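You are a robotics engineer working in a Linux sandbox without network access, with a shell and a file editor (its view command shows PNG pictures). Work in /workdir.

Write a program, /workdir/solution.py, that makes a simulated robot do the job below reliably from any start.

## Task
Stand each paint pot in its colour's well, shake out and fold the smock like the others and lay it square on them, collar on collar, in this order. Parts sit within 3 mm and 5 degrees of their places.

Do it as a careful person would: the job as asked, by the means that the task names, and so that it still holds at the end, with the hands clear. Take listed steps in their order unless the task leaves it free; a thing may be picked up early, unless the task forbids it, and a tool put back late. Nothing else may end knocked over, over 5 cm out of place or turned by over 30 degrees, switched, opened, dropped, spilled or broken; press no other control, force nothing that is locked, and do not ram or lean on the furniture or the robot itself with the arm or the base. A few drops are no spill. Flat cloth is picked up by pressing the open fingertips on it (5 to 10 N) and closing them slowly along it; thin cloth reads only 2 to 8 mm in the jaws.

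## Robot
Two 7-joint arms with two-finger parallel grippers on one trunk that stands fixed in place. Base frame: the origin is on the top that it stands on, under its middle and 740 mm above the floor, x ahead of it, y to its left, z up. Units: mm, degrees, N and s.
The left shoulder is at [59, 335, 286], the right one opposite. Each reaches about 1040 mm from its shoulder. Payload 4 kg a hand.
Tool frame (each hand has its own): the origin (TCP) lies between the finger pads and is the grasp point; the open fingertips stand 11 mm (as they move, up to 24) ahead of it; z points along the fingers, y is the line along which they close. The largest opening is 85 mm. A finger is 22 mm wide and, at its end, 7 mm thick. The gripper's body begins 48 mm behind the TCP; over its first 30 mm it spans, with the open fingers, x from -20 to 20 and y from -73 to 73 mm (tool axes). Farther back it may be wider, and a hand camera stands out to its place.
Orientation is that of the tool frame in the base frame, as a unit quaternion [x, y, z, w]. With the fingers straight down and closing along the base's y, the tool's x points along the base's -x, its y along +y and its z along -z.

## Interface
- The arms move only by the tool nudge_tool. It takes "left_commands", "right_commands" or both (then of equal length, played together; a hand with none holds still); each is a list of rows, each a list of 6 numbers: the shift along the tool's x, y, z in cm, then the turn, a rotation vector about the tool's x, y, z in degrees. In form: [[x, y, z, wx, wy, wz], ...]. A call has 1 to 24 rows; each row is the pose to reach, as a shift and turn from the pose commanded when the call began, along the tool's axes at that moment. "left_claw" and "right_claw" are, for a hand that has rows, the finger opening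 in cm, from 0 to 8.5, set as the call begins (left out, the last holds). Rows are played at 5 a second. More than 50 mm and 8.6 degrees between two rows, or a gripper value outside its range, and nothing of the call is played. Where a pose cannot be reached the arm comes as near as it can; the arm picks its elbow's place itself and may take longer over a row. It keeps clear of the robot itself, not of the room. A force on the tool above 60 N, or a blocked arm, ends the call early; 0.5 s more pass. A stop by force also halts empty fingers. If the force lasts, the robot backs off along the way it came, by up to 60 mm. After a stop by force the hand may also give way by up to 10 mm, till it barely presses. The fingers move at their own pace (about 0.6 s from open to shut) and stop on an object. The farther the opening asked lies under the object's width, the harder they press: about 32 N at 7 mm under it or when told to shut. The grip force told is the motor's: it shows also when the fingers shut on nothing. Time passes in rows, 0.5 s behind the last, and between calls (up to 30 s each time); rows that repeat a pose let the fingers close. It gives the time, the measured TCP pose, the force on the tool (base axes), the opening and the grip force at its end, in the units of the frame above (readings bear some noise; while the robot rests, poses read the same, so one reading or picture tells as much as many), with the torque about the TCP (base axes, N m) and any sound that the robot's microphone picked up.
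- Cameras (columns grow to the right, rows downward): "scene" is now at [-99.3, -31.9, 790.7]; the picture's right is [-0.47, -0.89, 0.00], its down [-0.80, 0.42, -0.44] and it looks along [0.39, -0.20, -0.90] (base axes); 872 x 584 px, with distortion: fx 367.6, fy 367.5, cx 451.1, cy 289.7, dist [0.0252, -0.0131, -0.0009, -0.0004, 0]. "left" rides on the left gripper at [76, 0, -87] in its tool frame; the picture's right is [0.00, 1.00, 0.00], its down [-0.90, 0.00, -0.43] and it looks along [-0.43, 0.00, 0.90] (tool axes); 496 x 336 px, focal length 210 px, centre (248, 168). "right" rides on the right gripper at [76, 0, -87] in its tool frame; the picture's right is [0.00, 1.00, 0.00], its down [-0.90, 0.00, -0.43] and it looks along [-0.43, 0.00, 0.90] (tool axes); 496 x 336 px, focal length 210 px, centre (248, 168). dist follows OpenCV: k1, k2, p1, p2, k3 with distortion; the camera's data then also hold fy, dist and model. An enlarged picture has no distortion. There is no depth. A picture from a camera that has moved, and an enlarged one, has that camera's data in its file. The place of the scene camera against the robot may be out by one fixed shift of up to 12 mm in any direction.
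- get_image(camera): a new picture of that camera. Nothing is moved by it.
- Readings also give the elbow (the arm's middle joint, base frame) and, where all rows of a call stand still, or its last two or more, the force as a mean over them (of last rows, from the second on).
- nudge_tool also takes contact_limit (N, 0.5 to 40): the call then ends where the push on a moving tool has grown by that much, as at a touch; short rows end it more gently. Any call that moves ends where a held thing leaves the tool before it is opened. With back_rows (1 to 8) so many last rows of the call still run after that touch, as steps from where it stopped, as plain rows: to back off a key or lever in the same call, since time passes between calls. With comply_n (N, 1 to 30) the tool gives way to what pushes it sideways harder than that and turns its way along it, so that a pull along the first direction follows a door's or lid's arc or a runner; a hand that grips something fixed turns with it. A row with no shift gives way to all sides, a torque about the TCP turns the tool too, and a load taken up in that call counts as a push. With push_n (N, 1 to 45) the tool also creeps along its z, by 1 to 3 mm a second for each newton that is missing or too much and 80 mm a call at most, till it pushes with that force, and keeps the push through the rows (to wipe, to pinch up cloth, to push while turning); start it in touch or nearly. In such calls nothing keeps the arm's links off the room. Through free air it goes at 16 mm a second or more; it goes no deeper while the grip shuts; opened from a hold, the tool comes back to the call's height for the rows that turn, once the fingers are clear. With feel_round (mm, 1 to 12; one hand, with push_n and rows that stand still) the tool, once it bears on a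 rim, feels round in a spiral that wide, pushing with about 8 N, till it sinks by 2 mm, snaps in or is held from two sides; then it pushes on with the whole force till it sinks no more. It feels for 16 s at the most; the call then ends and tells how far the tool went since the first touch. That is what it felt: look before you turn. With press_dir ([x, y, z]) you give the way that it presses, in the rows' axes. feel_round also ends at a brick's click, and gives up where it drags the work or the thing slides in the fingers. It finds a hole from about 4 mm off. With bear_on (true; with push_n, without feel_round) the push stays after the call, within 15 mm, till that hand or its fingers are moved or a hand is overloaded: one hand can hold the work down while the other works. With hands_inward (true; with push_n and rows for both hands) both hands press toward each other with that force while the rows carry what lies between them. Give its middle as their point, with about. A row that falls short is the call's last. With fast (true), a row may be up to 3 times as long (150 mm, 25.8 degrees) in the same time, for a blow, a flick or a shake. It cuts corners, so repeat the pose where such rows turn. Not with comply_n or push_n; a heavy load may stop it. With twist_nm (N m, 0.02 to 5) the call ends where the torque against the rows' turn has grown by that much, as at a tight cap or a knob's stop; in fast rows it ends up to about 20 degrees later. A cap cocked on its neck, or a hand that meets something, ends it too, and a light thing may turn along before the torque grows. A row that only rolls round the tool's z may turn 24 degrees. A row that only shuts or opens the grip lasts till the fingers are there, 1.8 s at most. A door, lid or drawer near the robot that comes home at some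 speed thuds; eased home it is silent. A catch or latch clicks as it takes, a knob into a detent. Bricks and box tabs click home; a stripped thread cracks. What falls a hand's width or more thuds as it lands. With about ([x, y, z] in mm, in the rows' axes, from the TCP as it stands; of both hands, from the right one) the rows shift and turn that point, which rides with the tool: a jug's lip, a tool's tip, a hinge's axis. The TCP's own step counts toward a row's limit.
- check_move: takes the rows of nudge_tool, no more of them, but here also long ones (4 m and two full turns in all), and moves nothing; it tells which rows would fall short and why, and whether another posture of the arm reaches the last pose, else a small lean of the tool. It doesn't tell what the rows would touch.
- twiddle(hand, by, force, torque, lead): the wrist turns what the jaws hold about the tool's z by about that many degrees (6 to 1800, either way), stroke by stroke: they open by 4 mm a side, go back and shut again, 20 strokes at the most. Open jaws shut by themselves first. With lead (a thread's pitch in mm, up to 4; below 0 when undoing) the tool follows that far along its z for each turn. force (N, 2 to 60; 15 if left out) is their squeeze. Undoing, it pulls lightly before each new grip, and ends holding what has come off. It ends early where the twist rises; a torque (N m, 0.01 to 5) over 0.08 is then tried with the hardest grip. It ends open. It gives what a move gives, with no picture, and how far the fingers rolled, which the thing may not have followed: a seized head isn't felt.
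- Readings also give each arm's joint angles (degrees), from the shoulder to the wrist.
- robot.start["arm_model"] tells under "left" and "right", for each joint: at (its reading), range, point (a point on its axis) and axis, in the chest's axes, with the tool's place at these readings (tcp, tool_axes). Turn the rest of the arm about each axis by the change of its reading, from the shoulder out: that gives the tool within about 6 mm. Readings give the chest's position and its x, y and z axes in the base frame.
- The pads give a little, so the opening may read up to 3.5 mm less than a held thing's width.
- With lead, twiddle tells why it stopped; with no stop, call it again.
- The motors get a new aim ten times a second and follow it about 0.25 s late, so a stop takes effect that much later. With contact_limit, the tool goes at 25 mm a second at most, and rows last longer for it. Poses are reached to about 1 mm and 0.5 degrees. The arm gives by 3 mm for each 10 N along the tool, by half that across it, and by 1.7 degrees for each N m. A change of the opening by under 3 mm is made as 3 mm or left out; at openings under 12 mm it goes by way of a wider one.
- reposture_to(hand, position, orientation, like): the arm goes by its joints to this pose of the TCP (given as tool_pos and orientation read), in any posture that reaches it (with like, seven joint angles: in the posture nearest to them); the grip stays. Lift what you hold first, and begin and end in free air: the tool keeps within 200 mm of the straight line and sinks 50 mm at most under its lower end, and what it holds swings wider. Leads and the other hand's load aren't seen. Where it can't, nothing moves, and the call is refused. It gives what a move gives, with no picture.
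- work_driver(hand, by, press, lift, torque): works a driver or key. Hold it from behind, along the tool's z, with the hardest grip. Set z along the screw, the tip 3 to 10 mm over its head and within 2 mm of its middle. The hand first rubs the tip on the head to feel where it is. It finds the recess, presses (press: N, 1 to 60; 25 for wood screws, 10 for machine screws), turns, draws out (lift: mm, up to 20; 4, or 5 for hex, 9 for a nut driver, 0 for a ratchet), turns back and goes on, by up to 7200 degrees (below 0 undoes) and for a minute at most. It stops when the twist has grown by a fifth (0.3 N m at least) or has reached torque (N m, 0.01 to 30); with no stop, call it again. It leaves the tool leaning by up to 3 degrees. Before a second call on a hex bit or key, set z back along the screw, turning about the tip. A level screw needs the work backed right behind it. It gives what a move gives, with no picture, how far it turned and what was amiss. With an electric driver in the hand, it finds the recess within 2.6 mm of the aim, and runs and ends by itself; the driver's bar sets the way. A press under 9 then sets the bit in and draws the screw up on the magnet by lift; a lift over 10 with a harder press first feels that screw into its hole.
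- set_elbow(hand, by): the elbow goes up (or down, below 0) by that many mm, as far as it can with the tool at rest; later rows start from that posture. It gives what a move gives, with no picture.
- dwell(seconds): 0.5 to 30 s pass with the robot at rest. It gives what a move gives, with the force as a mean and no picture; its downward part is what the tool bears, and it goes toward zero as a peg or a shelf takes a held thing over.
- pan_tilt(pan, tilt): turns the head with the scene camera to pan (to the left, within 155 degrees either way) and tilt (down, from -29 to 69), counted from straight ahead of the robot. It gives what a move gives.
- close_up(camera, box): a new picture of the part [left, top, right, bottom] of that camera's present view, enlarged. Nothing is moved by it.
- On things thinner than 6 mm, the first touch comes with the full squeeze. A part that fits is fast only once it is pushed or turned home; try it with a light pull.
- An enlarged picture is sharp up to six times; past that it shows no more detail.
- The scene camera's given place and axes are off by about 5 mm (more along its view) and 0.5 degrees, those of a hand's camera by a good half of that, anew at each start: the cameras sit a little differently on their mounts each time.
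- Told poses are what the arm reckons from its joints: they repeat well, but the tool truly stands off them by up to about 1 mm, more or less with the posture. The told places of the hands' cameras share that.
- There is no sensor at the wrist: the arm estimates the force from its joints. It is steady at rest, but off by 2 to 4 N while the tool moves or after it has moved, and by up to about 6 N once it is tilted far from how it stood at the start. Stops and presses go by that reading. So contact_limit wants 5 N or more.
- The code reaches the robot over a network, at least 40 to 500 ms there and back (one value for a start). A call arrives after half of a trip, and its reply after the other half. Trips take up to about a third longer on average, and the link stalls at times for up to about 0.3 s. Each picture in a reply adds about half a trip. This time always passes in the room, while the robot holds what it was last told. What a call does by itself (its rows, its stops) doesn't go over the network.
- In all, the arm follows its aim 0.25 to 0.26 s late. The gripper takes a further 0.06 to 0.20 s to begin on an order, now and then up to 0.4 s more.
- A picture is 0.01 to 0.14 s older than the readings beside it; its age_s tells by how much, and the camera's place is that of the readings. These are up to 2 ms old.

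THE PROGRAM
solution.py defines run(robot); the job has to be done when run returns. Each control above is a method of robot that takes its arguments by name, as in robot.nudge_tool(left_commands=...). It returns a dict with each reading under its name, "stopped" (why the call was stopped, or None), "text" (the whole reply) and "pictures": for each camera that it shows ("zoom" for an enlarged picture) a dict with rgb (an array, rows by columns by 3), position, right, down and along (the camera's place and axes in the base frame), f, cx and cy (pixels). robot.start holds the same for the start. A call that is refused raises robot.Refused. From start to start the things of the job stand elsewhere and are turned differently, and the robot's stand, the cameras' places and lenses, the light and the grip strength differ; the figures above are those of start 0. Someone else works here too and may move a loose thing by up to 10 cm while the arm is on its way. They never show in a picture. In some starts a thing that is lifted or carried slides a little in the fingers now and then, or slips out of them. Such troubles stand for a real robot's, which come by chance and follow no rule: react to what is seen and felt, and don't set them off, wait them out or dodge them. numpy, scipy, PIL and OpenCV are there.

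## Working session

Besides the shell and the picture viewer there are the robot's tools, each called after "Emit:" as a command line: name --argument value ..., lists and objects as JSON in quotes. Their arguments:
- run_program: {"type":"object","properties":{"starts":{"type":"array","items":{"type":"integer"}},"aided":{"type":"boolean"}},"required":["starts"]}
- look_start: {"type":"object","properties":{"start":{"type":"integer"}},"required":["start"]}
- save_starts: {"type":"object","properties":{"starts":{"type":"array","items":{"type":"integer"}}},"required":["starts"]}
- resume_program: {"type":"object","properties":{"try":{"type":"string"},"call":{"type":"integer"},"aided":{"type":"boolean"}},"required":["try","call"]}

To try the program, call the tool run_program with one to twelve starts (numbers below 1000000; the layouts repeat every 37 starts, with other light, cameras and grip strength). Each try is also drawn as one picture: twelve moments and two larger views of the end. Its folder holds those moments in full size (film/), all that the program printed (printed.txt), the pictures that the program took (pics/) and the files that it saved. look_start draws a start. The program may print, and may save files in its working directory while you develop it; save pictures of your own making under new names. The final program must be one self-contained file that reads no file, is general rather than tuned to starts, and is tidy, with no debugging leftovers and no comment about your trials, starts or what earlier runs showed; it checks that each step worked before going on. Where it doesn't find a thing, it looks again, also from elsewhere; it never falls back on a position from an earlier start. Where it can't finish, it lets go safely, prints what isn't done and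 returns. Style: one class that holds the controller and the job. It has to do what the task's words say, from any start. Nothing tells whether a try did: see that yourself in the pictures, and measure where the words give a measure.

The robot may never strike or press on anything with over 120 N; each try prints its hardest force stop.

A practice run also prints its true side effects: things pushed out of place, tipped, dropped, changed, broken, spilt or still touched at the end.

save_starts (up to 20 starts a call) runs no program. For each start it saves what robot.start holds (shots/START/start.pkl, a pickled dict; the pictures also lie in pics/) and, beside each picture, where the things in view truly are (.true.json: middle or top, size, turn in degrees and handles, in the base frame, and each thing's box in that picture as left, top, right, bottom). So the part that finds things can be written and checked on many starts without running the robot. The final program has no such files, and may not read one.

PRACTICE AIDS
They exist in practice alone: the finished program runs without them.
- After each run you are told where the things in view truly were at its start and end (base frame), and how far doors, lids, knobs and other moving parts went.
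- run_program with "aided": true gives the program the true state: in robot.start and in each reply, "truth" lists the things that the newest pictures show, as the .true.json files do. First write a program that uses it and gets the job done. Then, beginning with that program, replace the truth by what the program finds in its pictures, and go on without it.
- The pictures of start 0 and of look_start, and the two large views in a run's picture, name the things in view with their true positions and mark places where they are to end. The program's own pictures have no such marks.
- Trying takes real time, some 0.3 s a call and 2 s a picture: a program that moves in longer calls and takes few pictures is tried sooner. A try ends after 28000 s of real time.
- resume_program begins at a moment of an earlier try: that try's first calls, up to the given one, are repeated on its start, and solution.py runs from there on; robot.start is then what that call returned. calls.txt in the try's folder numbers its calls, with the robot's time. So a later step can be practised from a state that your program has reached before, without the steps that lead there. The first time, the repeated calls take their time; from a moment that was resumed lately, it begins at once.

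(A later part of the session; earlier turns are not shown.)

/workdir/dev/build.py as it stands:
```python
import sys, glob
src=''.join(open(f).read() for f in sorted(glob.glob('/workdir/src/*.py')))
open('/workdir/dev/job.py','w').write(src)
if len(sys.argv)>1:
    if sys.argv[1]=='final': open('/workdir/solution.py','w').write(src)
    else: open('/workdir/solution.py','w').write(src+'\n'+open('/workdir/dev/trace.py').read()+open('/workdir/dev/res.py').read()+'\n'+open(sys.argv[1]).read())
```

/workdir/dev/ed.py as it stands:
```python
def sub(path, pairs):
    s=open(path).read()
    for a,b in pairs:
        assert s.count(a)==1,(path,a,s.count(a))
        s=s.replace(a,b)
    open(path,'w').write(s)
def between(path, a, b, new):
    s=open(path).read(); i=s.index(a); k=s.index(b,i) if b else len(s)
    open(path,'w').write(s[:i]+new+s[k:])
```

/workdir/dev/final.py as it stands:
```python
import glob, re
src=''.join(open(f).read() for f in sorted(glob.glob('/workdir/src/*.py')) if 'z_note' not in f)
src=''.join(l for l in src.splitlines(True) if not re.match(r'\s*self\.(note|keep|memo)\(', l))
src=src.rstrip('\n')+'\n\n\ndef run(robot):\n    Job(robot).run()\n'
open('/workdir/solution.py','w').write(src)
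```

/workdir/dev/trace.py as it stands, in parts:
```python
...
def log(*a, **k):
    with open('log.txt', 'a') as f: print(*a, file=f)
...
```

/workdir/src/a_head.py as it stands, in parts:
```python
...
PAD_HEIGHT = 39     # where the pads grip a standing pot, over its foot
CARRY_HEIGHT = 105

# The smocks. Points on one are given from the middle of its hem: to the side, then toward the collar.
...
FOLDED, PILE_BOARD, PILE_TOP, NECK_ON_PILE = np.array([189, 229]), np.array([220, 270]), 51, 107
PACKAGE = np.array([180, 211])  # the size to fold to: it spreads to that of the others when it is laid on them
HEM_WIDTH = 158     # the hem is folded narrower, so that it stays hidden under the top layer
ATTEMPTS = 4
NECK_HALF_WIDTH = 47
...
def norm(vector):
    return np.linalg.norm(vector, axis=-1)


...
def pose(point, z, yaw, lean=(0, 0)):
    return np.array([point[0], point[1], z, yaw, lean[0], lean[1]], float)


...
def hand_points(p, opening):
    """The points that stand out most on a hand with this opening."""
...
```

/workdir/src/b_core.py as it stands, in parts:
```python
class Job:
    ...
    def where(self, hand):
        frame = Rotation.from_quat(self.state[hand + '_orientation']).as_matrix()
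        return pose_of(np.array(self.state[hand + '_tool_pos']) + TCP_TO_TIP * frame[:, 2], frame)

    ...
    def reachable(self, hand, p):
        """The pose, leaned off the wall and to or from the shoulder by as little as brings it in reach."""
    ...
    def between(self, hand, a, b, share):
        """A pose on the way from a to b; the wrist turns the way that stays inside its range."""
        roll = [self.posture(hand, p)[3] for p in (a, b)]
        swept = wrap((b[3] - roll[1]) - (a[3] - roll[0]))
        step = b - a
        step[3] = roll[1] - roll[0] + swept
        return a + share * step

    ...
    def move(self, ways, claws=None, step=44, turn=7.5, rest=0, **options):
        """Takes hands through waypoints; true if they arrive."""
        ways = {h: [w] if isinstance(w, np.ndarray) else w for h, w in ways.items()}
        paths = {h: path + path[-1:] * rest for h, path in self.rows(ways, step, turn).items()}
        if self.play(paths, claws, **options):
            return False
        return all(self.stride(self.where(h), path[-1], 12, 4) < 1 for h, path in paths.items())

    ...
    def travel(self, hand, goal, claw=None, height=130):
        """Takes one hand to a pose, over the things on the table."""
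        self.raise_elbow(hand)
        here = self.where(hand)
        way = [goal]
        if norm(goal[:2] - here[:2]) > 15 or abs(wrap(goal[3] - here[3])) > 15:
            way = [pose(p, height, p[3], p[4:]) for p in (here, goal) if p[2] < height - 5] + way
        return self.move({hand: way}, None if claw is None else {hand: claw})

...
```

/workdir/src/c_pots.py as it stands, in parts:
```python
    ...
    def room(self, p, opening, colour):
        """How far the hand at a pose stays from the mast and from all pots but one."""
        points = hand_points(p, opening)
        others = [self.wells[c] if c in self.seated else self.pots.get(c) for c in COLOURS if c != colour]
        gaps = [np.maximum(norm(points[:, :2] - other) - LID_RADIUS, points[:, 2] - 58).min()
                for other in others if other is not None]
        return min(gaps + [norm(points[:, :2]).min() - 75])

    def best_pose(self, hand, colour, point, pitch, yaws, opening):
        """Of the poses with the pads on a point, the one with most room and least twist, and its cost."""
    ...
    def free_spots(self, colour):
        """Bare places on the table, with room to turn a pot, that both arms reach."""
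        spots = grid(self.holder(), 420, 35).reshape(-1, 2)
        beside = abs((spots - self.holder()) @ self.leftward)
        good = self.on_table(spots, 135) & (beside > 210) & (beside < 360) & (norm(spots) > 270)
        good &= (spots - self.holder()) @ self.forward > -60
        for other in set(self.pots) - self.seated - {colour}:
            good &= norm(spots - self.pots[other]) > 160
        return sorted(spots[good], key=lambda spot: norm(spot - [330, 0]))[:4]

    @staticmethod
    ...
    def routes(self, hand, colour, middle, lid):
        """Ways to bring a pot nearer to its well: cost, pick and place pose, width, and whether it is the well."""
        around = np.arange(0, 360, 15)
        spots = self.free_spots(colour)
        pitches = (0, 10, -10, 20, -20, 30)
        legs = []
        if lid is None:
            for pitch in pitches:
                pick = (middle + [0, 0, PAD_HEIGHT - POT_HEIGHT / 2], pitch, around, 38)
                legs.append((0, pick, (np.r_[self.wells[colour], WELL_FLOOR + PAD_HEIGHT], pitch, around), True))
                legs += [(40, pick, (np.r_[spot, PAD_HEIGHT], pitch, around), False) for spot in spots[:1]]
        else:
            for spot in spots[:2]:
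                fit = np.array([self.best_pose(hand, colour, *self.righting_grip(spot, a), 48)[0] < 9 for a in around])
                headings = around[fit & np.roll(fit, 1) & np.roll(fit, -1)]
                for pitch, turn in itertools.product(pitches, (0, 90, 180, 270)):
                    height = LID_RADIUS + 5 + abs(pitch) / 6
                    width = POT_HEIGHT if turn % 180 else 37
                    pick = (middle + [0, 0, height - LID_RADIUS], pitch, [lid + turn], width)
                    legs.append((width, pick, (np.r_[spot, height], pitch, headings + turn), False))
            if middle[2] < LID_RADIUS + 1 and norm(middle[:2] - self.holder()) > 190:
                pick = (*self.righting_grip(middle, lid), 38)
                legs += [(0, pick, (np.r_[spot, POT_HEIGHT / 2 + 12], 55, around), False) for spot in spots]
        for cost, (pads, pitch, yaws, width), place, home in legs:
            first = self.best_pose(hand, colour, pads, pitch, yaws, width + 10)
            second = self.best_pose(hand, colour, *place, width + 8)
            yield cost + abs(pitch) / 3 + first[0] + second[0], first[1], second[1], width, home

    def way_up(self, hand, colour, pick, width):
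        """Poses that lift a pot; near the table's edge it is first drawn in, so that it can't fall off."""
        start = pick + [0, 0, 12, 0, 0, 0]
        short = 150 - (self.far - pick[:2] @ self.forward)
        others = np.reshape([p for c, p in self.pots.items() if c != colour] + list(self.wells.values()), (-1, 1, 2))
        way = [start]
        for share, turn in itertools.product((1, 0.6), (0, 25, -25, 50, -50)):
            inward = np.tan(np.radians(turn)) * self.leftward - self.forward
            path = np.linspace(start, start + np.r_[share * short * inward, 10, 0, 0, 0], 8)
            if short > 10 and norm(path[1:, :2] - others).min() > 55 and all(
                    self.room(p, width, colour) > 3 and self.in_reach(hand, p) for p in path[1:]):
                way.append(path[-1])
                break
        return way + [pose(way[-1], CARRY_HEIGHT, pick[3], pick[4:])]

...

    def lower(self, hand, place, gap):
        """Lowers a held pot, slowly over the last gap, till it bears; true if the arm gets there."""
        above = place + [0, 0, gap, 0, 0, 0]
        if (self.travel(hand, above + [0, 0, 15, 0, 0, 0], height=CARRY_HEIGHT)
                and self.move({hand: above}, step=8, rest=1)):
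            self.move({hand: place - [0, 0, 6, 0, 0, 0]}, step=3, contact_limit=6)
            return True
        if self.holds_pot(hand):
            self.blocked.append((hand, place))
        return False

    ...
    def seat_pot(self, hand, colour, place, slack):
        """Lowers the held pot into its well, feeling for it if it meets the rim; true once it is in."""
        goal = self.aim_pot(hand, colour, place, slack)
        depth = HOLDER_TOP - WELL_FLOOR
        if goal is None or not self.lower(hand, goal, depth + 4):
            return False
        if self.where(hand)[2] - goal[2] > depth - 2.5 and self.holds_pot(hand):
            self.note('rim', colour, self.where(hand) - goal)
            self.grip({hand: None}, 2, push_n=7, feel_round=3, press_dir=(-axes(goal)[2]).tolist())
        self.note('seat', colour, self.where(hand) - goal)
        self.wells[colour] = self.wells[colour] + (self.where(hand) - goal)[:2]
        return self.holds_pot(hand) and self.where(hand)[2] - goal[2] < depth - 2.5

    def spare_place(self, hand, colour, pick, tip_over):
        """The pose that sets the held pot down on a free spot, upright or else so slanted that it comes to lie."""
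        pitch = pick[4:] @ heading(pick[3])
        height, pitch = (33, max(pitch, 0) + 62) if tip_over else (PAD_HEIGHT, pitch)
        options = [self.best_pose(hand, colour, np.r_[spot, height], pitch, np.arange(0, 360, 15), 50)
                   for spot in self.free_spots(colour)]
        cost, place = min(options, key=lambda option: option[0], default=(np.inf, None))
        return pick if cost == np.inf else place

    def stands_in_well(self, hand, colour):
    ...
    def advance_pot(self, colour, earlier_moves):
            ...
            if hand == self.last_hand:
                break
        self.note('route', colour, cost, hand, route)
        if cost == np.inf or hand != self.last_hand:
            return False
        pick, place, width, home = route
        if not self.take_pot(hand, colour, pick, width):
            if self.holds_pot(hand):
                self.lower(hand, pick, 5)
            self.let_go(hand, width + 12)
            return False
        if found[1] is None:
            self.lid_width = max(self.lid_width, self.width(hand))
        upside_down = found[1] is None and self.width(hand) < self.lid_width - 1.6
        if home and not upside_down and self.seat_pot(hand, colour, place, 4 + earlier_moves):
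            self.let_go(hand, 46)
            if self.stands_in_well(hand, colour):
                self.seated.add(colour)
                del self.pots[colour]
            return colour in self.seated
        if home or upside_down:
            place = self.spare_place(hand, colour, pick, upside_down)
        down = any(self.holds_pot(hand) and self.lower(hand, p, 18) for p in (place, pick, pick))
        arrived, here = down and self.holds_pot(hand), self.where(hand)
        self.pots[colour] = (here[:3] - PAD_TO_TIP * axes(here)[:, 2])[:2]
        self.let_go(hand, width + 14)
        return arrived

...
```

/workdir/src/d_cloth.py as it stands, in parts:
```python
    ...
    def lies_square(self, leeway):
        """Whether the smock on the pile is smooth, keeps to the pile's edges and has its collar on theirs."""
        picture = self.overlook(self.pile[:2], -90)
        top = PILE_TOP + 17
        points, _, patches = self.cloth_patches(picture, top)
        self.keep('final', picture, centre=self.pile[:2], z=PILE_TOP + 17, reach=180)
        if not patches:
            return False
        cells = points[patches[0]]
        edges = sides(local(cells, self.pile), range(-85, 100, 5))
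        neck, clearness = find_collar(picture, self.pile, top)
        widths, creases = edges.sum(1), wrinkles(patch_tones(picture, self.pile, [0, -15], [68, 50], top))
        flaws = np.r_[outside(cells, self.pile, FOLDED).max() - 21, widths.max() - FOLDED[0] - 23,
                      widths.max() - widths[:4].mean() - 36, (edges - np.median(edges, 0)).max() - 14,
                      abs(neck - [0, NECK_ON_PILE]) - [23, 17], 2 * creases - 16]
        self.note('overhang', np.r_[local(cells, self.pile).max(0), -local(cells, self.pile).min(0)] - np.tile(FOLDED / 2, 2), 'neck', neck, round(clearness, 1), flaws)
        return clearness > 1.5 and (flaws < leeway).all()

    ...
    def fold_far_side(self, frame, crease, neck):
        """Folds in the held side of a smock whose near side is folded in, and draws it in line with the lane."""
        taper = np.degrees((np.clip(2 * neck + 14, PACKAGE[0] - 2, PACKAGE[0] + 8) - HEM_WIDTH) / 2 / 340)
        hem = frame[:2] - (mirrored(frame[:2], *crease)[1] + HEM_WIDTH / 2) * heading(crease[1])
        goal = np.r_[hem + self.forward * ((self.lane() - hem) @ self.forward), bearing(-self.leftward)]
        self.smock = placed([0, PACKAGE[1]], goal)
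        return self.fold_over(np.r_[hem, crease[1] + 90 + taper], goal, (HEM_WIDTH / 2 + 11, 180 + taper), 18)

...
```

View /workdir/dev/v.jpg

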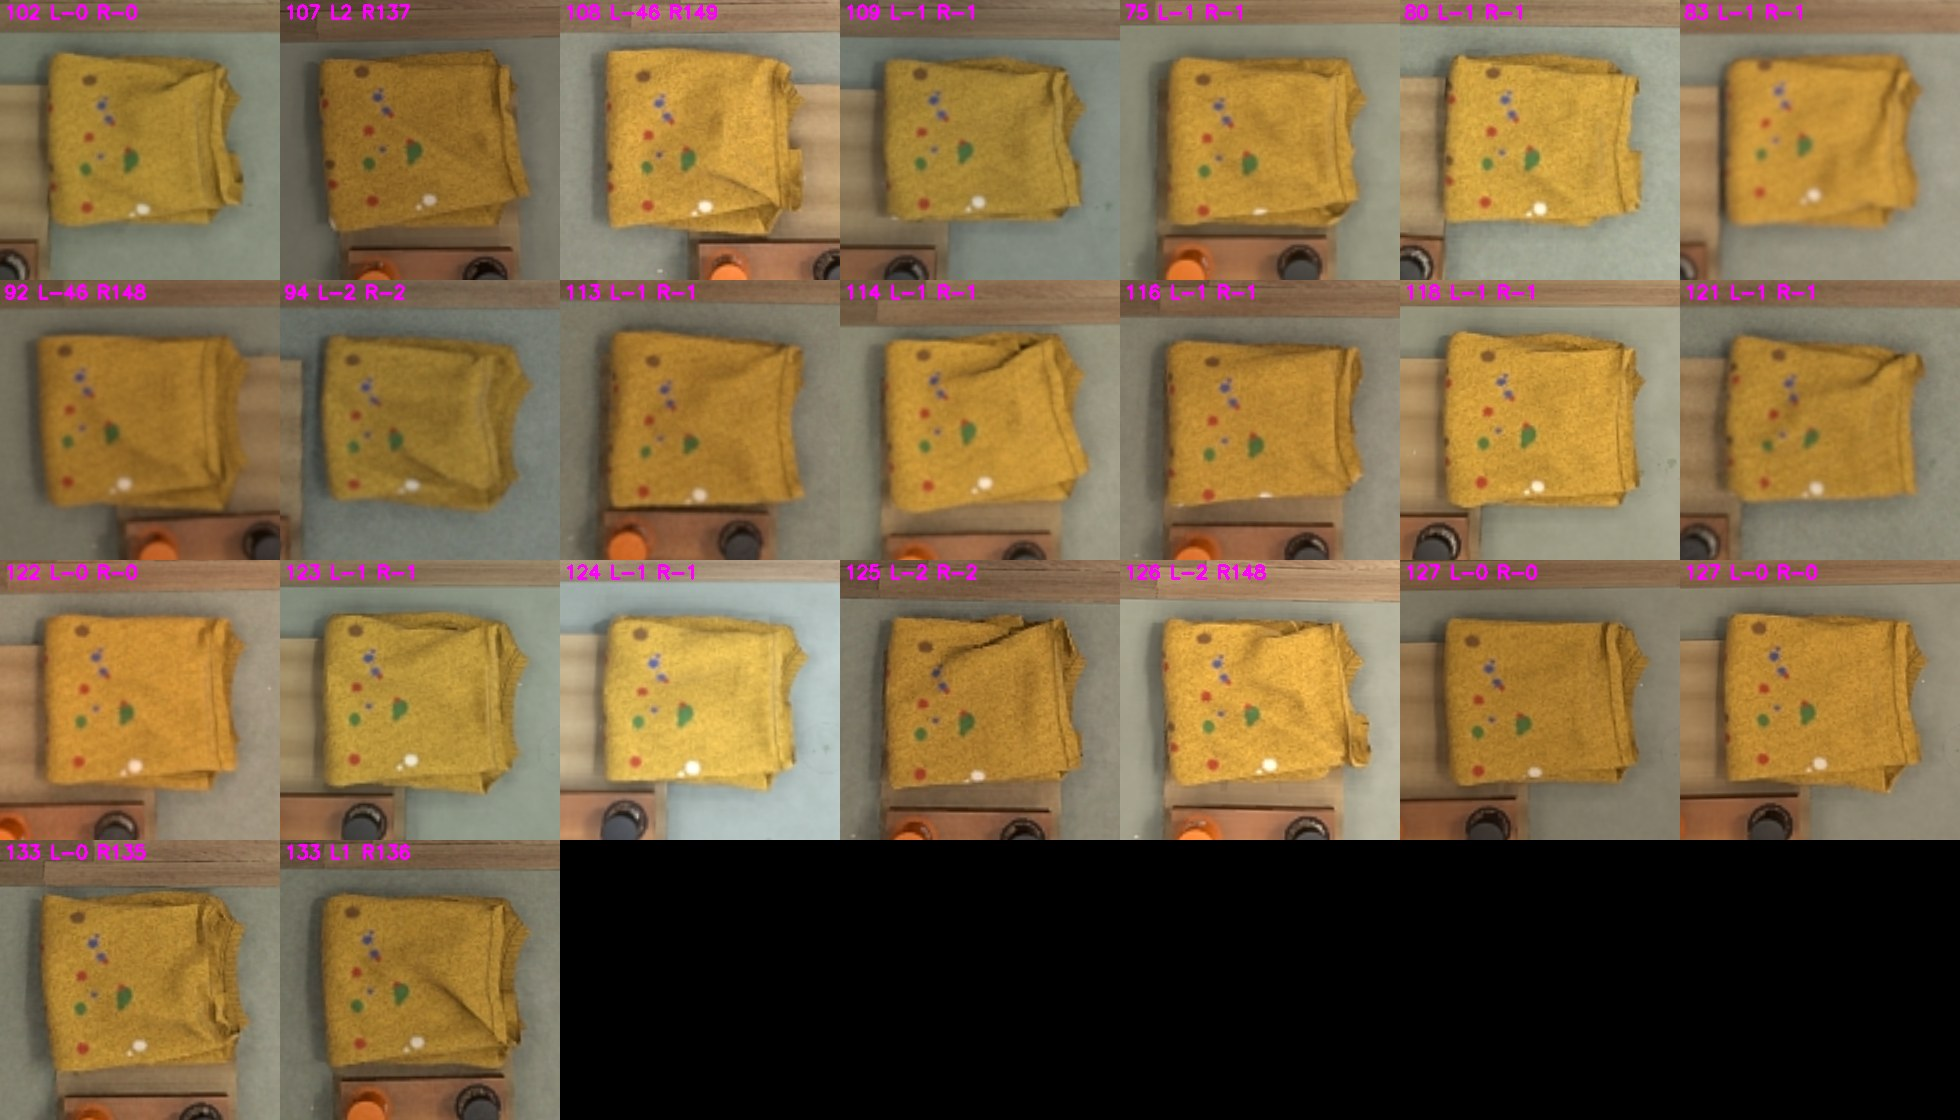

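```bash
cd /workdir && python - <<'E'
import sys; sys.path.insert(0,'dev')
from ed import sub, between
sub('src/a_head.py',[
("CARRY_HEIGHT = 105\n","CARRY_HEIGHT, LOW_CARRY = 105, 56   # of the fingertips with a pot: over the other pots, and where the way is free\n"),
("PACKAGE = np.array([180, 211])","PACKAGE = np.array([175, 211])"),
("HEM_WIDTH = 158 ","HEM_WIDTH = 155 "),
("ATTEMPTS = 4","ATTEMPTS = 5"),
])
sub('src/b_core.py',[
('''"""Takes one hand to a pose, over the things on the table."""''','''"""Takes one hand to a pose, over the things on the table; without a new opening it carries, and goes slower."""'''),
("""        return self.move({hand: way}, None if claw is None else {hand: claw})""",
 """        return self.move({hand: way}, step=28) if claw is None else self.move({hand: way}, {hand: claw})"""),
])
sub('src/c_pots.py',[
("""        return sorted(spots[good], key=lambda spot: norm(spot - [330, 0]))[:4]
""","""        spots = sorted(spots[good], key=lambda spot: norm(spot - [330, 0]))
        return spots[:4] + sorted(spots[4:20], key=lambda spot: norm(spot - self.pots[colour]))[:1]
"""),
("""            yield cost + abs(pitch) / 3 + first[0] + second[0], first[1], second[1], width, home
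""","""            cost += abs(pitch) / 3 + first[0] + second[0] + (not home) * norm(place[0][:2] - pads[:2]) / 50
            yield cost, first[1], second[1], width, home

    def neighbours(self, colour):
        \"\"\"The places of the other pots and of the wells.\"\"\"
        return np.array([point for c, point in self.pots.items() if c != colour] + list(self.wells.values()))
"""),
("""        others = np.reshape([p for c, p in self.pots.items() if c != colour] + list(self.wells.values()), (-1, 1, 2))
""",""),
("norm(path[1:, :2] - others).min() > 55","norm(path[1:, None, :2] - self.neighbours(colour)).min() > 55"),
("""        return way + [pose(way[-1], CARRY_HEIGHT, pick[3], pick[4:])]""","""        return way + [pose(way[-1], max(LOW_CARRY, pick[2] + 25), pick[3], pick[4:])]"""),
("""    def lower(self, hand, place, gap):
""","""    def carry_height(self, hand, colour, place):
        \"\"\"How high the held pot is taken to a place: low if the way is free, so that it can't fall far.\"\"\"
        for share in np.linspace(0, 1, 16):
            p = self.between(hand, self.where(hand), place, share)
            p = self.reachable(hand, pose(p, LOW_CARRY, p[3], p[4:]))
            if (norm(self.neighbours(colour) - p[:2]).min() < 90 or self.room(p, 50, colour) < 12
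                    or hand_points(p, 50)[:, 2].min() < 20):
                return CARRY_HEIGHT
        return LOW_CARRY

    def lower(self, hand, colour, place, gap):
"""),
("above + [0, 0, 15, 0, 0, 0], height=CARRY_HEIGHT)","above + [0, 0, 15, 0, 0, 0], height=self.carry_height(hand, colour, place))"),
("self.lower(hand, goal, depth + 4)","self.lower(hand, colour, goal, depth + 4)"),
("self.lower(hand, pick, 5)","self.lower(hand, colour, pick, 5)"),
("self.lower(hand, p, 18)","self.lower(hand, colour, p, 18)"),
("""        options = [self.best_pose(hand, colour, np.r_[spot, height], pitch, np.arange(0, 360, 15), 50)
                   for spot in self.free_spots(colour)]
        cost, place = min(options, key=lambda option: option[0], default=(np.inf, None))
        return pick if cost == np.inf else place
""","""        options = [self.best_pose(hand, colour, np.r_[spot, height], pitch, np.arange(0, 360, 15), 50)
                   for spot in self.free_spots(colour)]
        options = [(cost + norm(place[:2] - pick[:2]) / 50, place) for cost, place in options if cost < np.inf]
        return min(options, key=lambda option: option[0], default=(0, pick))[1]
"""),
])
sub('src/d_cloth.py',[
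("np.clip(2 * neck + 14,","np.clip(2 * neck + 9,"),
("FOLDED).max() - 21, widths.max() - FOLDED[0] - 23,","FOLDED).max() - 20, widths.max() - FOLDED[0] - 19,"),
("- [23, 17],","- [20, 17],"),
])
E
python dev/build.py && python dev/final.py && python dev/lint.py solution.py; awk 'length>120 {print NR": "$0}' solution.py; grep -n "self.travel(" solution.py; ls dev/*.py | tr '\n' ' '; cat dev/r_pots.py dev/pots.py 2>/dev/null | head -40
```

```text
unused globals {'run'}
missing attrs set()
unused methods {'run', '__init__'}
long lines []
594:        if norm(self.where(hand)[:3] - goal[:3]) > 40 and (self.by_wall(hand) or not self.travel(hand, goal, 85)):
778:            self.travel(hand, self.view_pose(hand, np.r_[self.holder(), HOLDER_TOP], height, outward + turn), 85)
811:        self.travel(hand, min(poses, key=lambda p: max(norm(p[4:]), 12)), None if carrying else 85, CARRY_HEIGHT)
935:        if not (self.travel(hand, above, width + 12, CARRY_HEIGHT) and self.move({hand: pick}, step=12)):
958:        if (self.travel(hand, above + [0, 0, 15, 0, 0, 0], height=self.carry_height(hand, colour, place))
1021:            self.travel(hand, view, 85, CARRY_HEIGHT)
1056:                self.travel(hand, self.view_pose(hand, np.r_[point, 0], 520, bearing(self.forward)), 85)
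1122:        self.travel('right', self.view_pose('right', np.r_[point, 0], 560, bearing(self.forward) + yaw), 85, 200)
1323:            self.travel('left', self.view_pose('left', tail, 450, along - 90), 85)
1538:        self.travel('right', behind(self.pile, gap, 130), opening, 170)
dev/base.py dev/build.py dev/c1.py dev/c2.py dev/c3.py dev/callpic.py dev/data.py dev/e1.py dev/e10.py dev/e11.py dev/e12.py dev/e13.py dev/e14.py dev/e2.py dev/e3.py dev/e4.py dev/e5.py dev/e6.py dev/e7.py dev/e8.py dev/e9.py dev/ed.py dev/f1.py dev/fin.py dev/final.py dev/full.py dev/geo.py dev/job.py dev/k.py dev/last.py dev/lib.py dev/lint.py dev/meas.py dev/mont.py dev/o.py dev/p1.py dev/p2.py dev/packs.py dev/pm.py dev/r19.py dev/r_stack.py dev/res.py dev/seq.py dev/show.py dev/t.py dev/t_bias.py dev/t_collar.py dev/t_collar2.py dev/t_collar3.py dev/t_colour.py dev/t_final.py dev/t_fit.py dev/t_flaps.py dev/t_gate.py dev/t_gate2.py dev/t_held.py dev/t_holder.py dev/t_lays.py dev/t_mock.py dev/t_neck.py dev/t_new.py dev/t_pack.py dev/t_pair.py dev/t_sat.py dev/t_scene.py dev/t_seated.py dev/t_seated2.py dev/t_seated3.py dev/t_seated4.py dev/t_seq.py dev/t_sleeve.py dev/t_steps.py dev/t_time.py dev/t_trail.py dev/t_trans.py dev/t_trap.py dev/t_true.py dev/t_vis.py dev/t_wall.py dev/t_width.py dev/tr.py dev/trace.py dev/x1.py dev/x2.py dev/x3.py dev/x4.py dev/x5.py dev/x6.py 
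```

```bash
cd /workdir && cat > dev/r_pots.py <<'E'
class PotsOnly(Traced):
    def put_smock_away(s): s.stacked = True
    def check_wells(s, colours):
        return [] if s.stacked else super().check_wells(colours)
    def carry_height(s, *a):
        h = super().carry_height(*a); log('NOTE carry', a[1], h, s.where(a[0]), a[2]); return h
def run(robot):
    j = PotsOnly(robot); j.run(); log('TRUTH end', j.truth)
E
python dev/build.py dev/r_pots.py; python -m py_compile solution.py
```

```text
(no output)
```

Emit:
run_program --starts '[249,41,92,96,123,125,68,57,83,247,241,254]' --aided true

```text
start 249: the program ran to its end; ended at 345 s after 193 calls; force stops 0; side effects: none; picture: runs/051_start249/film.png
truly, at the start (base frame, mm): paint pot middle [331.0, 155.0, 23.0], turned 36.0 degrees; paint pot middle [482.0, -19.0, 32.0], turned 75.0 degrees; paint pot middle [415.0, -53.0, 32.0], turned 100.0 degrees; paint pot middle [558.0, 66.0, 19.0], turned -95.0 degrees; paint pot middle [415.0, 15.0, 32.0], turned 150.0 degrees; yellow painting smock middle [77.0, -732.0, 32.0], its own corners (two of the hem, then the upper outer ends) [[108.0, -805.0, 1.0], [76.0, -740.0, 1.0], [153.0, -653.0, 1.0], [23.0, -810.0, 1.0]], the middle of its top edge [70.0, -646.0, 5.0], 20% lying open; pots board middle [370.0, 15.0, 5.0], turned 90.0 degrees; folded smock middle [391.0, -665.0, 40.0], turned 94.0 degrees; beech pot holder middle [288.0, 15.0, 18.0], turned 90.0 degrees; folded smock middle [378.0, -672.0, 19.0], turned 92.0 degrees; smock board middle [386.0, -670.0, 5.0], turned 93.0 degrees
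truly, at the end (base frame, mm): paint pot middle [257.0, -41.0, 40.0], turned 34.0 degrees; paint pot middle [259.0, 17.0, 40.0], turned 103.0 degrees; paint pot middle [261.0, 75.0, 40.0], turned 105.0 degrees; paint pot middle [316.0, -41.0, 40.0], turned 53.0 degrees; paint pot middle [321.0, 73.0, 40.0], turned 163.0 degrees; yellow painting smock middle [77.0, -732.0, 32.0], its own corners (two of the hem, then the upper outer ends) [[108.0, -805.0, 1.0], [76.0, -740.0, 1.0], [153.0, -653.0, 1.0], [23.0, -810.0, 1.0]], the middle of its top edge [70.0, -646.0, 5.0], 20% lying open; folded smock middle [391.0, -665.0, 40.0], turned 94.0 degrees; folded smock middle [378.0, -672.0, 19.0], turned 92.0 degrees; smock board middle [386.0, -670.0, 5.0], turned 93.0 degrees
Done.

start 41: the program ran to its end; ended at 316 s after 199 calls; force stops 0; side effects: none; picture: runs/051_start41/film.png
truly, at the start (base frame, mm): paint pot middle [295.0, 199.0, 23.0], turned 40.0 degrees; paint pot middle [510.0, 48.0, 18.0], turned -89.0 degrees; paint pot middle [451.0, -128.0, 32.0], turned 164.0 degrees; paint pot middle [350.0, -114.0, 32.0], turned -61.0 degrees; paint pot middle [513.0, -5.0, 18.0], turned 80.0 degrees; yellow painting smock middle [32.0, -803.0, 32.0], its own corners (two of the hem, then the upper outer ends) [[11.0, -880.0, 1.0], [26.0, -808.0, 1.0], [141.0, -788.0, 1.0], [-58.0, -831.0, 1.0]], the middle of its top edge [79.0, -731.0, 5.0], 20% lying open; pots board middle [320.0, -35.0, 5.0], turned 90.0 degrees; folded smock middle [329.0, -824.0, 40.0], turned 91.0 degrees; folded smock middle [319.0, -828.0, 19.0], turned 88.0 degrees; smock board middle [324.0, -829.0, 5.0], turned 90.0 degrees; beech pot holder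 middle [238.0, -35.0, 18.0], turned 90.0 degrees
truly, at the end (base frame, mm): paint pot middle [207.0, -92.0, 40.0], turned 24.0 degrees; paint pot middle [207.0, -34.0, 40.0], turned -22.0 degrees; paint pot middle [207.0, 24.0, 40.0], turned -151.0 degrees; paint pot middle [267.0, -92.0, 40.0], turned -45.0 degrees; paint pot middle [267.0, 24.0, 40.0], turned 53.0 degrees; yellow painting smock middle [32.0, -803.0, 32.0], its own corners (two of the hem, then the upper outer ends) [[11.0, -880.0, 1.0], [26.0, -808.0, 1.0], [141.0, -788.0, 1.0], [-58.0, -831.0, 1.0]], the middle of its top edge [79.0, -731.0, 5.0], 20% lying open
Done.

start 92: the program ran to its end; ended at 320 s after 185 calls; force stops 0; side effects: none; picture: runs/051_start92/film.png
truly, at the start (base frame, mm): paint pot middle [444.0, 63.0, 18.0], turned 6.0 degrees; paint pot middle [509.0, -183.0, 32.0], turned 104.0 degrees; paint pot middle [401.0, -170.0, 32.0], turned -110.0 degrees; paint pot middle [501.0, -55.0, 32.0], turned -117.0 degrees; paint pot middle [389.0, -80.0, 32.0], turned 177.0 degrees; yellow painting smock middle [103.0, -833.0, 32.0], its own corners (two of the hem, then the upper outer ends) [[125.0, -909.0, 1.0], [101.0, -841.0, 1.0], [189.0, -764.0, 1.0], [40.0, -903.0, 1.0]], the middle of its top edge [107.0, -747.0, 5.0], 20% lying open; pots board middle [370.0, -85.0, 5.0], turned 90.0 degrees; beech pot holder middle [288.0, -85.0, 18.0], turned 90.0 degrees; folded smock middle [394.0, -787.0, 40.0], turned 93.0 degrees
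truly, at the end (base frame, mm): paint pot middle [258.0, -143.0, 40.0], turned -72.0 degrees; paint pot middle [258.0, -85.0, 40.0], turned 134.0 degrees; paint pot middle [259.0, -27.0, 40.0], turned -95.0 degrees; paint pot middle [318.0, -143.0, 40.0], turned -123.0 degrees; paint pot middle [318.0, -26.0, 40.0], turned -168.0 degrees; yellow painting smock middle [103.0, -833.0, 32.0], its own corners (two of the hem, then the upper outer ends) [[125.0, -909.0, 1.0], [101.0, -841.0, 1.0], [189.0, -764.0, 1.0], [40.0, -903.0, 1.0]], the middle of its top edge [107.0, -747.0, 5.0], 20% lying open; folded smock middle [394.0, -787.0, 40.0], turned 93.0 degrees; folded smock middle [383.0, -793.0, 19.0], turned 91.0 degrees
Done.

start 96: the program ran to its end; ended at 328 s after 204 calls; force stops 0; side effects: none; picture: runs/051_start96/film.png
truly, at the start (base frame, mm): paint pot middle [351.0, 61.0, 18.0], turned -6.0 degrees; paint pot middle [464.0, -116.0, 18.0], turned -86.0 degrees; paint pot middle [347.0, -156.0, 32.0], turned -144.0 degrees; paint pot middle [465.0, -24.0, 19.0], turned 98.0 degrees; paint pot middle [280.0, -98.0, 32.0], turned -90.0 degrees; yellow painting smock middle [-34.0, -864.0, 32.0], its own corners (two of the hem, then the upper outer ends) [[-1.0, -936.0, 1.0], [-35.0, -871.0, 1.0], [41.0, -782.0, 1.0], [-86.0, -942.0, 1.0]], the middle of its top edge [-43.0, -778.0, 5.0], 20% lying open; folded smock middle [300.0, -748.0, 40.0], turned 84.0 degrees; pots board middle [270.0, -85.0, 5.0], turned 90.0 degrees; folded smock middle [290.0, -745.0, 19.0], turned 81.0 degrees; smock board middle [295.0, -752.0, 5.0], turned 83.0 degrees
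truly, at the end (base frame, mm): paint pot middle [156.0, -142.0, 40.0], turned -70.0 degrees; paint pot middle [156.0, -83.0, 40.0], turned -80.0 degrees; paint pot middle [156.0, -25.0, 40.0], turned -128.0 degrees; paint pot middle [217.0, -142.0, 40.0], turned 162.0 degrees; paint pot middle [216.0, -26.0, 40.0], turned -77.0 degrees; yellow painting smock middle [-34.0, -864.0, 32.0], its own corners (two of the hem, then the upper outer ends) [[-1.0, -936.0, 1.0], [-35.0, -871.0, 1.0], [41.0, -782.0, 1.0], [-86.0, -942.0, 1.0]], the middle of its top edge [-43.0, -778.0, 5.0], 20% lying open; folded smock middle [300.0, -748.0, 40.0], turned 84.0 degrees; folded smock middle [290.0, -745.0, 19.0], turned 81.0 degrees
Done.

start 123: the program ran to its end; ended at 359 s after 210 calls; force stops 0; side effects: none; picture: runs/051_start123/film.png
truly, at the start (base frame, mm): paint pot middle [400.0, 258.0, 19.0], turned 10.0 degrees; paint pot middle [490.0, 59.0, 32.0], turned -112.0 degrees; paint pot middle [415.0, 47.0, 32.0], turned 100.0 degrees; paint pot middle [482.0, 149.0, 32.0], turned 125.0 degrees; paint pot middle [415.0, 115.0, 32.0], turned 150.0 degrees; yellow painting smock middle [94.0, -647.0, 32.0], its own corners (two of the hem, then the upper outer ends) [[79.0, -725.0, 1.0], [88.0, -652.0, 1.0], [202.0, -623.0, 1.0], [6.0, -681.0, 1.0]], the middle of its top edge [136.0, -571.0, 5.0], 21% lying open; pots board middle [370.0, 115.0, 5.0], turned 90.0 degrees; beech pot holder middle [288.0, 115.0, 18.0], turned 90.0 degrees
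truly, at the end (base frame, mm): paint pot middle [259.0, 58.0, 40.0], turned 62.0 degrees; paint pot middle [259.0, 115.0, 40.0], turned -98.0 degrees; paint pot middle [259.0, 173.0, 40.0], turned 100.0 degrees; paint pot middle [318.0, 57.0, 40.0], turned 126.0 degrees; paint pot middle [319.0, 173.0, 40.0], turned 145.0 degrees; yellow painting smock middle [94.0, -647.0, 32.0], its own corners (two of the hem, then the upper outer ends) [[79.0, -725.0, 1.0], [88.0, -652.0, 1.0], [202.0, -623.0, 1.0], [6.0, -681.0, 1.0]], the middle of its top edge [136.0, -571.0, 5.0], 21% lying open
Done.

start 125: the program ran to its end; ended at 397 s after 239 calls; force stops 0; side effects: none; picture: runs/051_start125/film.png
truly, at the start (base frame, mm): paint pot middle [391.0, 155.0, 19.0], turned 6.0 degrees; paint pot middle [516.0, -11.0, 32.0], turned -74.0 degrees; paint pot middle [510.0, -129.0, 19.0], turned -179.0 degrees; paint pot middle [511.0, 64.0, 32.0], turned -150.0 degrees; paint pot middle [419.0, -12.0, 32.0], turned -49.0 degrees; yellow painting smock middle [104.0, -760.0, 32.0], its own corners (two of the hem, then the upper outer ends) [[107.0, -839.0, 1.0], [100.0, -767.0, 1.0], [203.0, -711.0, 1.0], [26.0, -814.0, 1.0]], the middle of its top edge [127.0, -677.0, 5.0], 21% lying open; folded smock middle [387.0, -671.0, 40.0], turned 87.0 degrees; folded smock middle [377.0, -671.0, 19.0], turned 84.0 degrees; smock board middle [381.0, -676.0, 5.0], turned 85.0 degrees; pots board middle [370.0, 15.0, 5.0], turned 90.0 degrees; beech pot holder middle [288.0, 15.0, 18.0], turned 90.0 degrees
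truly, at the end (base frame, mm): paint pot middle [257.0, -41.0, 40.0], turned 54.0 degrees; paint pot middle [257.0, 17.0, 40.0], turned -50.0 degrees; paint pot middle [257.0, 75.0, 40.0], turned -55.0 degrees; paint pot middle [318.0, -42.0, 40.0], turned -149.0 degrees; paint pot middle [317.0, 74.0, 40.0], turned 154.0 degrees; yellow painting smock middle [104.0, -760.0, 32.0], its own corners (two of the hem, then the upper outer ends) [[107.0, -839.0, 1.0], [100.0, -767.0, 1.0], [203.0, -711.0, 1.0], [26.0, -814.0, 1.0]], the middle of its top edge [127.0, -677.0, 5.0], 21% lying open; folded smock middle [387.0, -671.0, 40.0], turned 87.0 degrees; folded smock middle [377.0, -671.0, 19.0], turned 84.0 degrees
Done.

start 68: the program ran to its end; ended at 272 s after 162 calls; force stops 0; side effects: none; picture: runs/051_start68/film.png
truly, at the start (base frame, mm): paint pot middle [415.0, -17.0, 32.0], turned 50.0 degrees; paint pot middle [492.0, -115.0, 32.0], turned -110.0 degrees; paint pot middle [524.0, -231.0, 19.0], turned 5.0 degrees; paint pot middle [482.0, -9.0, 32.0], turned 178.0 degrees; paint pot middle [391.0, -96.0, 32.0], turned -5.0 degrees; yellow painting smock middle [88.0, -866.0, 32.0], its own corners (two of the hem, then the upper outer ends) [[76.0, -944.0, 1.0], [83.0, -872.0, 1.0], [195.0, -838.0, 1.0], [2.0, -904.0, 1.0]], the middle of its top edge [127.0, -789.0, 5.0], 21% lying open; folded smock middle [401.0, -807.0, 40.0], turned 91.0 degrees; folded smock middle [391.0, -811.0, 19.0], turned 89.0 degrees; smock board middle [396.0, -811.0, 5.0], turned 90.0 degrees; pots board middle [370.0, -85.0, 5.0], turned 90.0 degrees; beech pot holder middle [288.0, -85.0, 18.0], turned 90.0 degrees
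truly, at the end (base frame, mm): paint pot middle [259.0, -145.0, 40.0], turned 46.0 degrees; paint pot middle [258.0, -88.0, 40.0], turned -94.0 degrees; paint pot middle [260.0, -30.0, 40.0], turned 72.0 degrees; paint pot middle [318.0, -147.0, 40.0], turned -180.0 degrees; paint pot middle [320.0, -31.0, 40.0], turned 9.0 degrees; yellow painting smock middle [88.0, -866.0, 32.0], its own corners (two of the hem, then the upper outer ends) [[76.0, -944.0, 1.0], [83.0, -872.0, 1.0], [195.0, -838.0, 1.0], [2.0, -904.0, 1.0]], the middle of its top edge [127.0, -789.0, 5.0], 21% lying open; folded smock middle [401.0, -807.0, 40.0], turned 91.0 degrees
Done.

start 57: the program ran to its end; ended at 309 s after 168 calls; force stops 0; side effects: none; picture: runs/051_start57/film.png
truly, at the start (base frame, mm): paint pot middle [339.0, 244.0, 32.0], turned -33.0 degrees; paint pot middle [461.0, 121.0, 18.0], turned -94.0 degrees; paint pot middle [315.0, 97.0, 32.0], turned 100.0 degrees; paint pot middle [407.0, 241.0, 32.0], turned -88.0 degrees; paint pot middle [315.0, 165.0, 32.0], turned 150.0 degrees; yellow painting smock middle [-49.0, -615.0, 32.0], its own corners (two of the hem, then the upper outer ends) [[-58.0, -694.0, 1.0], [-54.0, -621.0, 1.0], [57.0, -584.0, 1.0], [-134.0, -656.0, 1.0]], the middle of its top edge [-12.0, -537.0, 5.0], 20% lying open; pots board middle [270.0, 165.0, 5.0], turned 90.0 degrees; beech pot holder middle [188.0, 165.0, 18.0], turned 90.0 degrees
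truly, at the end (base frame, mm): paint pot middle [159.0, 107.0, 40.0], turned -4.0 degrees; paint pot middle [158.0, 164.0, 40.0], turned -121.0 degrees; paint pot middle [159.0, 223.0, 40.0], turned 10.0 degrees; paint pot middle [218.0, 106.0, 40.0], turned -103.0 degrees; paint pot middle [219.0, 222.0, 40.0], turned 150.0 degrees; yellow painting smock middle [-49.0, -615.0, 32.0], its own corners (two of the hem, then the upper outer ends) [[-58.0, -694.0, 1.0], [-54.0, -621.0, 1.0], [57.0, -584.0, 1.0], [-134.0, -656.0, 1.0]], the middle of its top edge [-12.0, -537.0, 5.0], 20% lying open; folded smock middle [299.0, -530.0, 40.0], turned 88.0 degrees; folded smock middle [289.0, -530.0, 19.0], turned 85.0 degrees; smock board middle [294.0, -534.0, 5.0], turned 87.0 degrees
Done.

start 83: the program ran to its end; ended at 250 s after 150 calls; force stops 0; side effects: none; picture: runs/051_start83/film.png
truly, at the start (base frame, mm): paint pot middle [361.0, 399.0, 23.0], turned -162.0 degrees; paint pot middle [510.0, 145.0, 32.0], turned -131.0 degrees; paint pot middle [423.0, 132.0, 32.0], turned 175.0 degrees; paint pot middle [480.0, 311.0, 32.0], turned 124.0 degrees; paint pot middle [415.0, 215.0, 32.0], turned 150.0 degrees; yellow painting smock middle [84.0, -521.0, 32.0], its own corners (two of the hem, then the upper outer ends) [[113.0, -595.0, 1.0], [83.0, -529.0, 1.0], [163.0, -444.0, 1.0], [28.0, -597.0, 1.0]], the middle of its top edge [80.0, -435.0, 5.0], 21% lying open; beech pot holder middle [288.0, 215.0, 18.0], turned 90.0 degrees; pots board middle [370.0, 215.0, 5.0], turned 90.0 degrees
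truly, at the end (base frame, mm): paint pot middle [259.0, 156.0, 40.0], turned 138.0 degrees; paint pot middle [258.0, 215.0, 40.0], turned -161.0 degrees; paint pot middle [259.0, 274.0, 40.0], turned 175.0 degrees; paint pot middle [319.0, 157.0, 40.0], turned 91.0 degrees; paint pot middle [319.0, 273.0, 40.0], turned 150.0 degrees; yellow painting smock middle [84.0, -521.0, 32.0], its own corners (two of the hem, then the upper outer ends) [[113.0, -595.0, 1.0], [83.0, -529.0, 1.0], [163.0, -444.0, 1.0], [28.0, -597.0, 1.0]], the middle of its top edge [80.0, -435.0, 5.0], 21% lying open; folded smock middle [413.0, -534.0, 40.0], turned 93.0 degrees; folded smock middle [401.0, -540.0, 19.0], turned 90.0 degrees; smock board middle [408.0, -539.0, 5.0], turned 92.0 degrees
Done.

start 247: the program ran to its end; ended at 301 s after 180 calls; force stops 0; side effects: none; picture: runs/051_start247/film.png
truly, at the start (base frame, mm): paint pot middle [422.0, 151.0, 19.0], turned 175.0 degrees; paint pot middle [476.0, -64.0, 32.0], turned -104.0 degrees; paint pot middle [415.0, -53.0, 32.0], turned 100.0 degrees; paint pot middle [504.0, 155.0, 19.0], turned -6.0 degrees; paint pot middle [396.0, 15.0, 32.0], turned 30.0 degrees; yellow painting smock middle [82.0, -769.0, 32.0], its own corners (two of the hem, then the upper outer ends) [[107.0, -844.0, 1.0], [80.0, -776.0, 1.0], [165.0, -695.0, 1.0], [22.0, -841.0, 1.0]], the middle of its top edge [82.0, -682.0, 5.0], 21% lying open; pots board middle [370.0, 15.0, 5.0], turned 90.0 degrees; beech pot holder middle [288.0, 15.0, 18.0], turned 90.0 degrees; folded smock middle [382.0, -746.0, 40.0], turned 94.0 degrees; folded smock middle [370.0, -753.0, 19.0], turned 91.0 degrees; smock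 board middle [378.0, -751.0, 5.0], turned 92.0 degrees
truly, at the end (base frame, mm): paint pot middle [259.0, -44.0, 40.0], turned 27.0 degrees; paint pot middle [258.0, 15.0, 40.0], turned -120.0 degrees; paint pot middle [259.0, 74.0, 40.0], turned 100.0 degrees; paint pot middle [318.0, -42.0, 40.0], turned -158.0 degrees; paint pot middle [318.0, 72.0, 40.0], turned 45.0 degrees; yellow painting smock middle [82.0, -769.0, 32.0], its own corners (two of the hem, then the upper outer ends) [[107.0, -844.0, 1.0], [80.0, -776.0, 1.0], [165.0, -695.0, 1.0], [22.0, -841.0, 1.0]], the middle of its top edge [82.0, -682.0, 5.0], 21% lying open
Done.

start 241: the program ran to its end; ended at 243 s after 173 calls; force stops 0; side effects: none; picture: runs/051_start241/film.png
truly, at the start (base frame, mm): paint pot middle [467.0, 179.0, 23.0], turned 177.0 degrees; paint pot middle [431.0, -66.0, 32.0], turned -160.0 degrees; paint pot middle [563.0, -75.0, 18.0], turned 83.0 degrees; paint pot middle [480.0, 23.0, 32.0], turned -123.0 degrees; paint pot middle [415.0, 15.0, 32.0], turned 150.0 degrees; yellow painting smock middle [64.0, -763.0, 32.0], its own corners (two of the hem, then the upper outer ends) [[84.0, -840.0, 1.0], [62.0, -770.0, 1.0], [152.0, -695.0, 1.0], [-1.0, -831.0, 1.0]], the middle of its top edge [70.0, -677.0, 5.0], 21% lying open; folded smock middle [401.0, -730.0, 40.0], turned 107.0 degrees; folded smock middle [392.0, -742.0, 19.0], turned 104.0 degrees; smock board middle [397.0, -736.0, 5.0], turned 106.0 degrees; pots board middle [370.0, 15.0, 5.0], turned 90.0 degrees; beech pot holder middle [288.0, 15.0, 18.0], turned 90.0 degrees
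truly, at the end (base frame, mm): paint pot middle [258.0, -42.0, 40.0], turned 177.0 degrees; paint pot middle [258.0, 16.0, 40.0], turned -129.0 degrees; paint pot middle [258.0, 74.0, 40.0], turned 114.0 degrees; paint pot middle [319.0, -42.0, 40.0], turned -123.0 degrees; paint pot middle [318.0, 74.0, 40.0], turned 164.0 degrees; yellow painting smock middle [64.0, -763.0, 32.0], its own corners (two of the hem, then the upper outer ends) [[84.0, -840.0, 1.0], [62.0, -770.0, 1.0], [152.0, -695.0, 1.0], [-1.0, -831.0, 1.0]], the middle of its top edge [70.0, -677.0, 5.0], 21% lying open
Done.

start 254: the program ran to its end; ended at 224 s after 165 calls; force stops 0; side effects: none; picture: runs/051_start254/film.png
truly, at the start (base frame, mm): paint pot middle [380.0, 352.0, 23.0], turned 168.0 degrees; paint pot middle [442.0, 221.0, 32.0], turned -114.0 degrees; paint pot middle [349.0, 92.0, 32.0], turned 96.0 degrees; paint pot middle [364.0, 177.0, 32.0], turned 46.0 degrees; paint pot middle [442.0, 27.0, 19.0], turned 180.0 degrees; yellow painting smock middle [-8.0, -636.0, 32.0], its own corners (two of the hem, then the upper outer ends) [[-5.0, -715.0, 1.0], [-12.0, -643.0, 1.0], [91.0, -588.0, 1.0], [-86.0, -689.0, 1.0]], the middle of its top edge [15.0, -553.0, 5.0], 21% lying open; pots board middle [320.0, 165.0, 5.0], turned 90.0 degrees; beech pot holder middle [238.0, 165.0, 18.0], turned 90.0 degrees
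truly, at the end (base frame, mm): paint pot middle [208.0, 110.0, 40.0], turned 124.0 degrees; paint pot middle [206.0, 167.0, 40.0], turned -99.0 degrees; paint pot middle [207.0, 226.0, 40.0], turned 66.0 degrees; paint pot middle [268.0, 108.0, 40.0], turned 52.0 degrees; paint pot middle [267.0, 226.0, 40.0], turned -145.0 degrees; yellow painting smock middle [-8.0, -636.0, 32.0], its own corners (two of the hem, then the upper outer ends) [[-5.0, -715.0, 1.0], [-12.0, -643.0, 1.0], [91.0, -588.0, 1.0], [-86.0, -689.0, 1.0]], the middle of its top edge [15.0, -553.0, 5.0], 21% lying open; folded smock middle [358.0, -606.0, 40.0], turned 88.0 degrees
Done.
```

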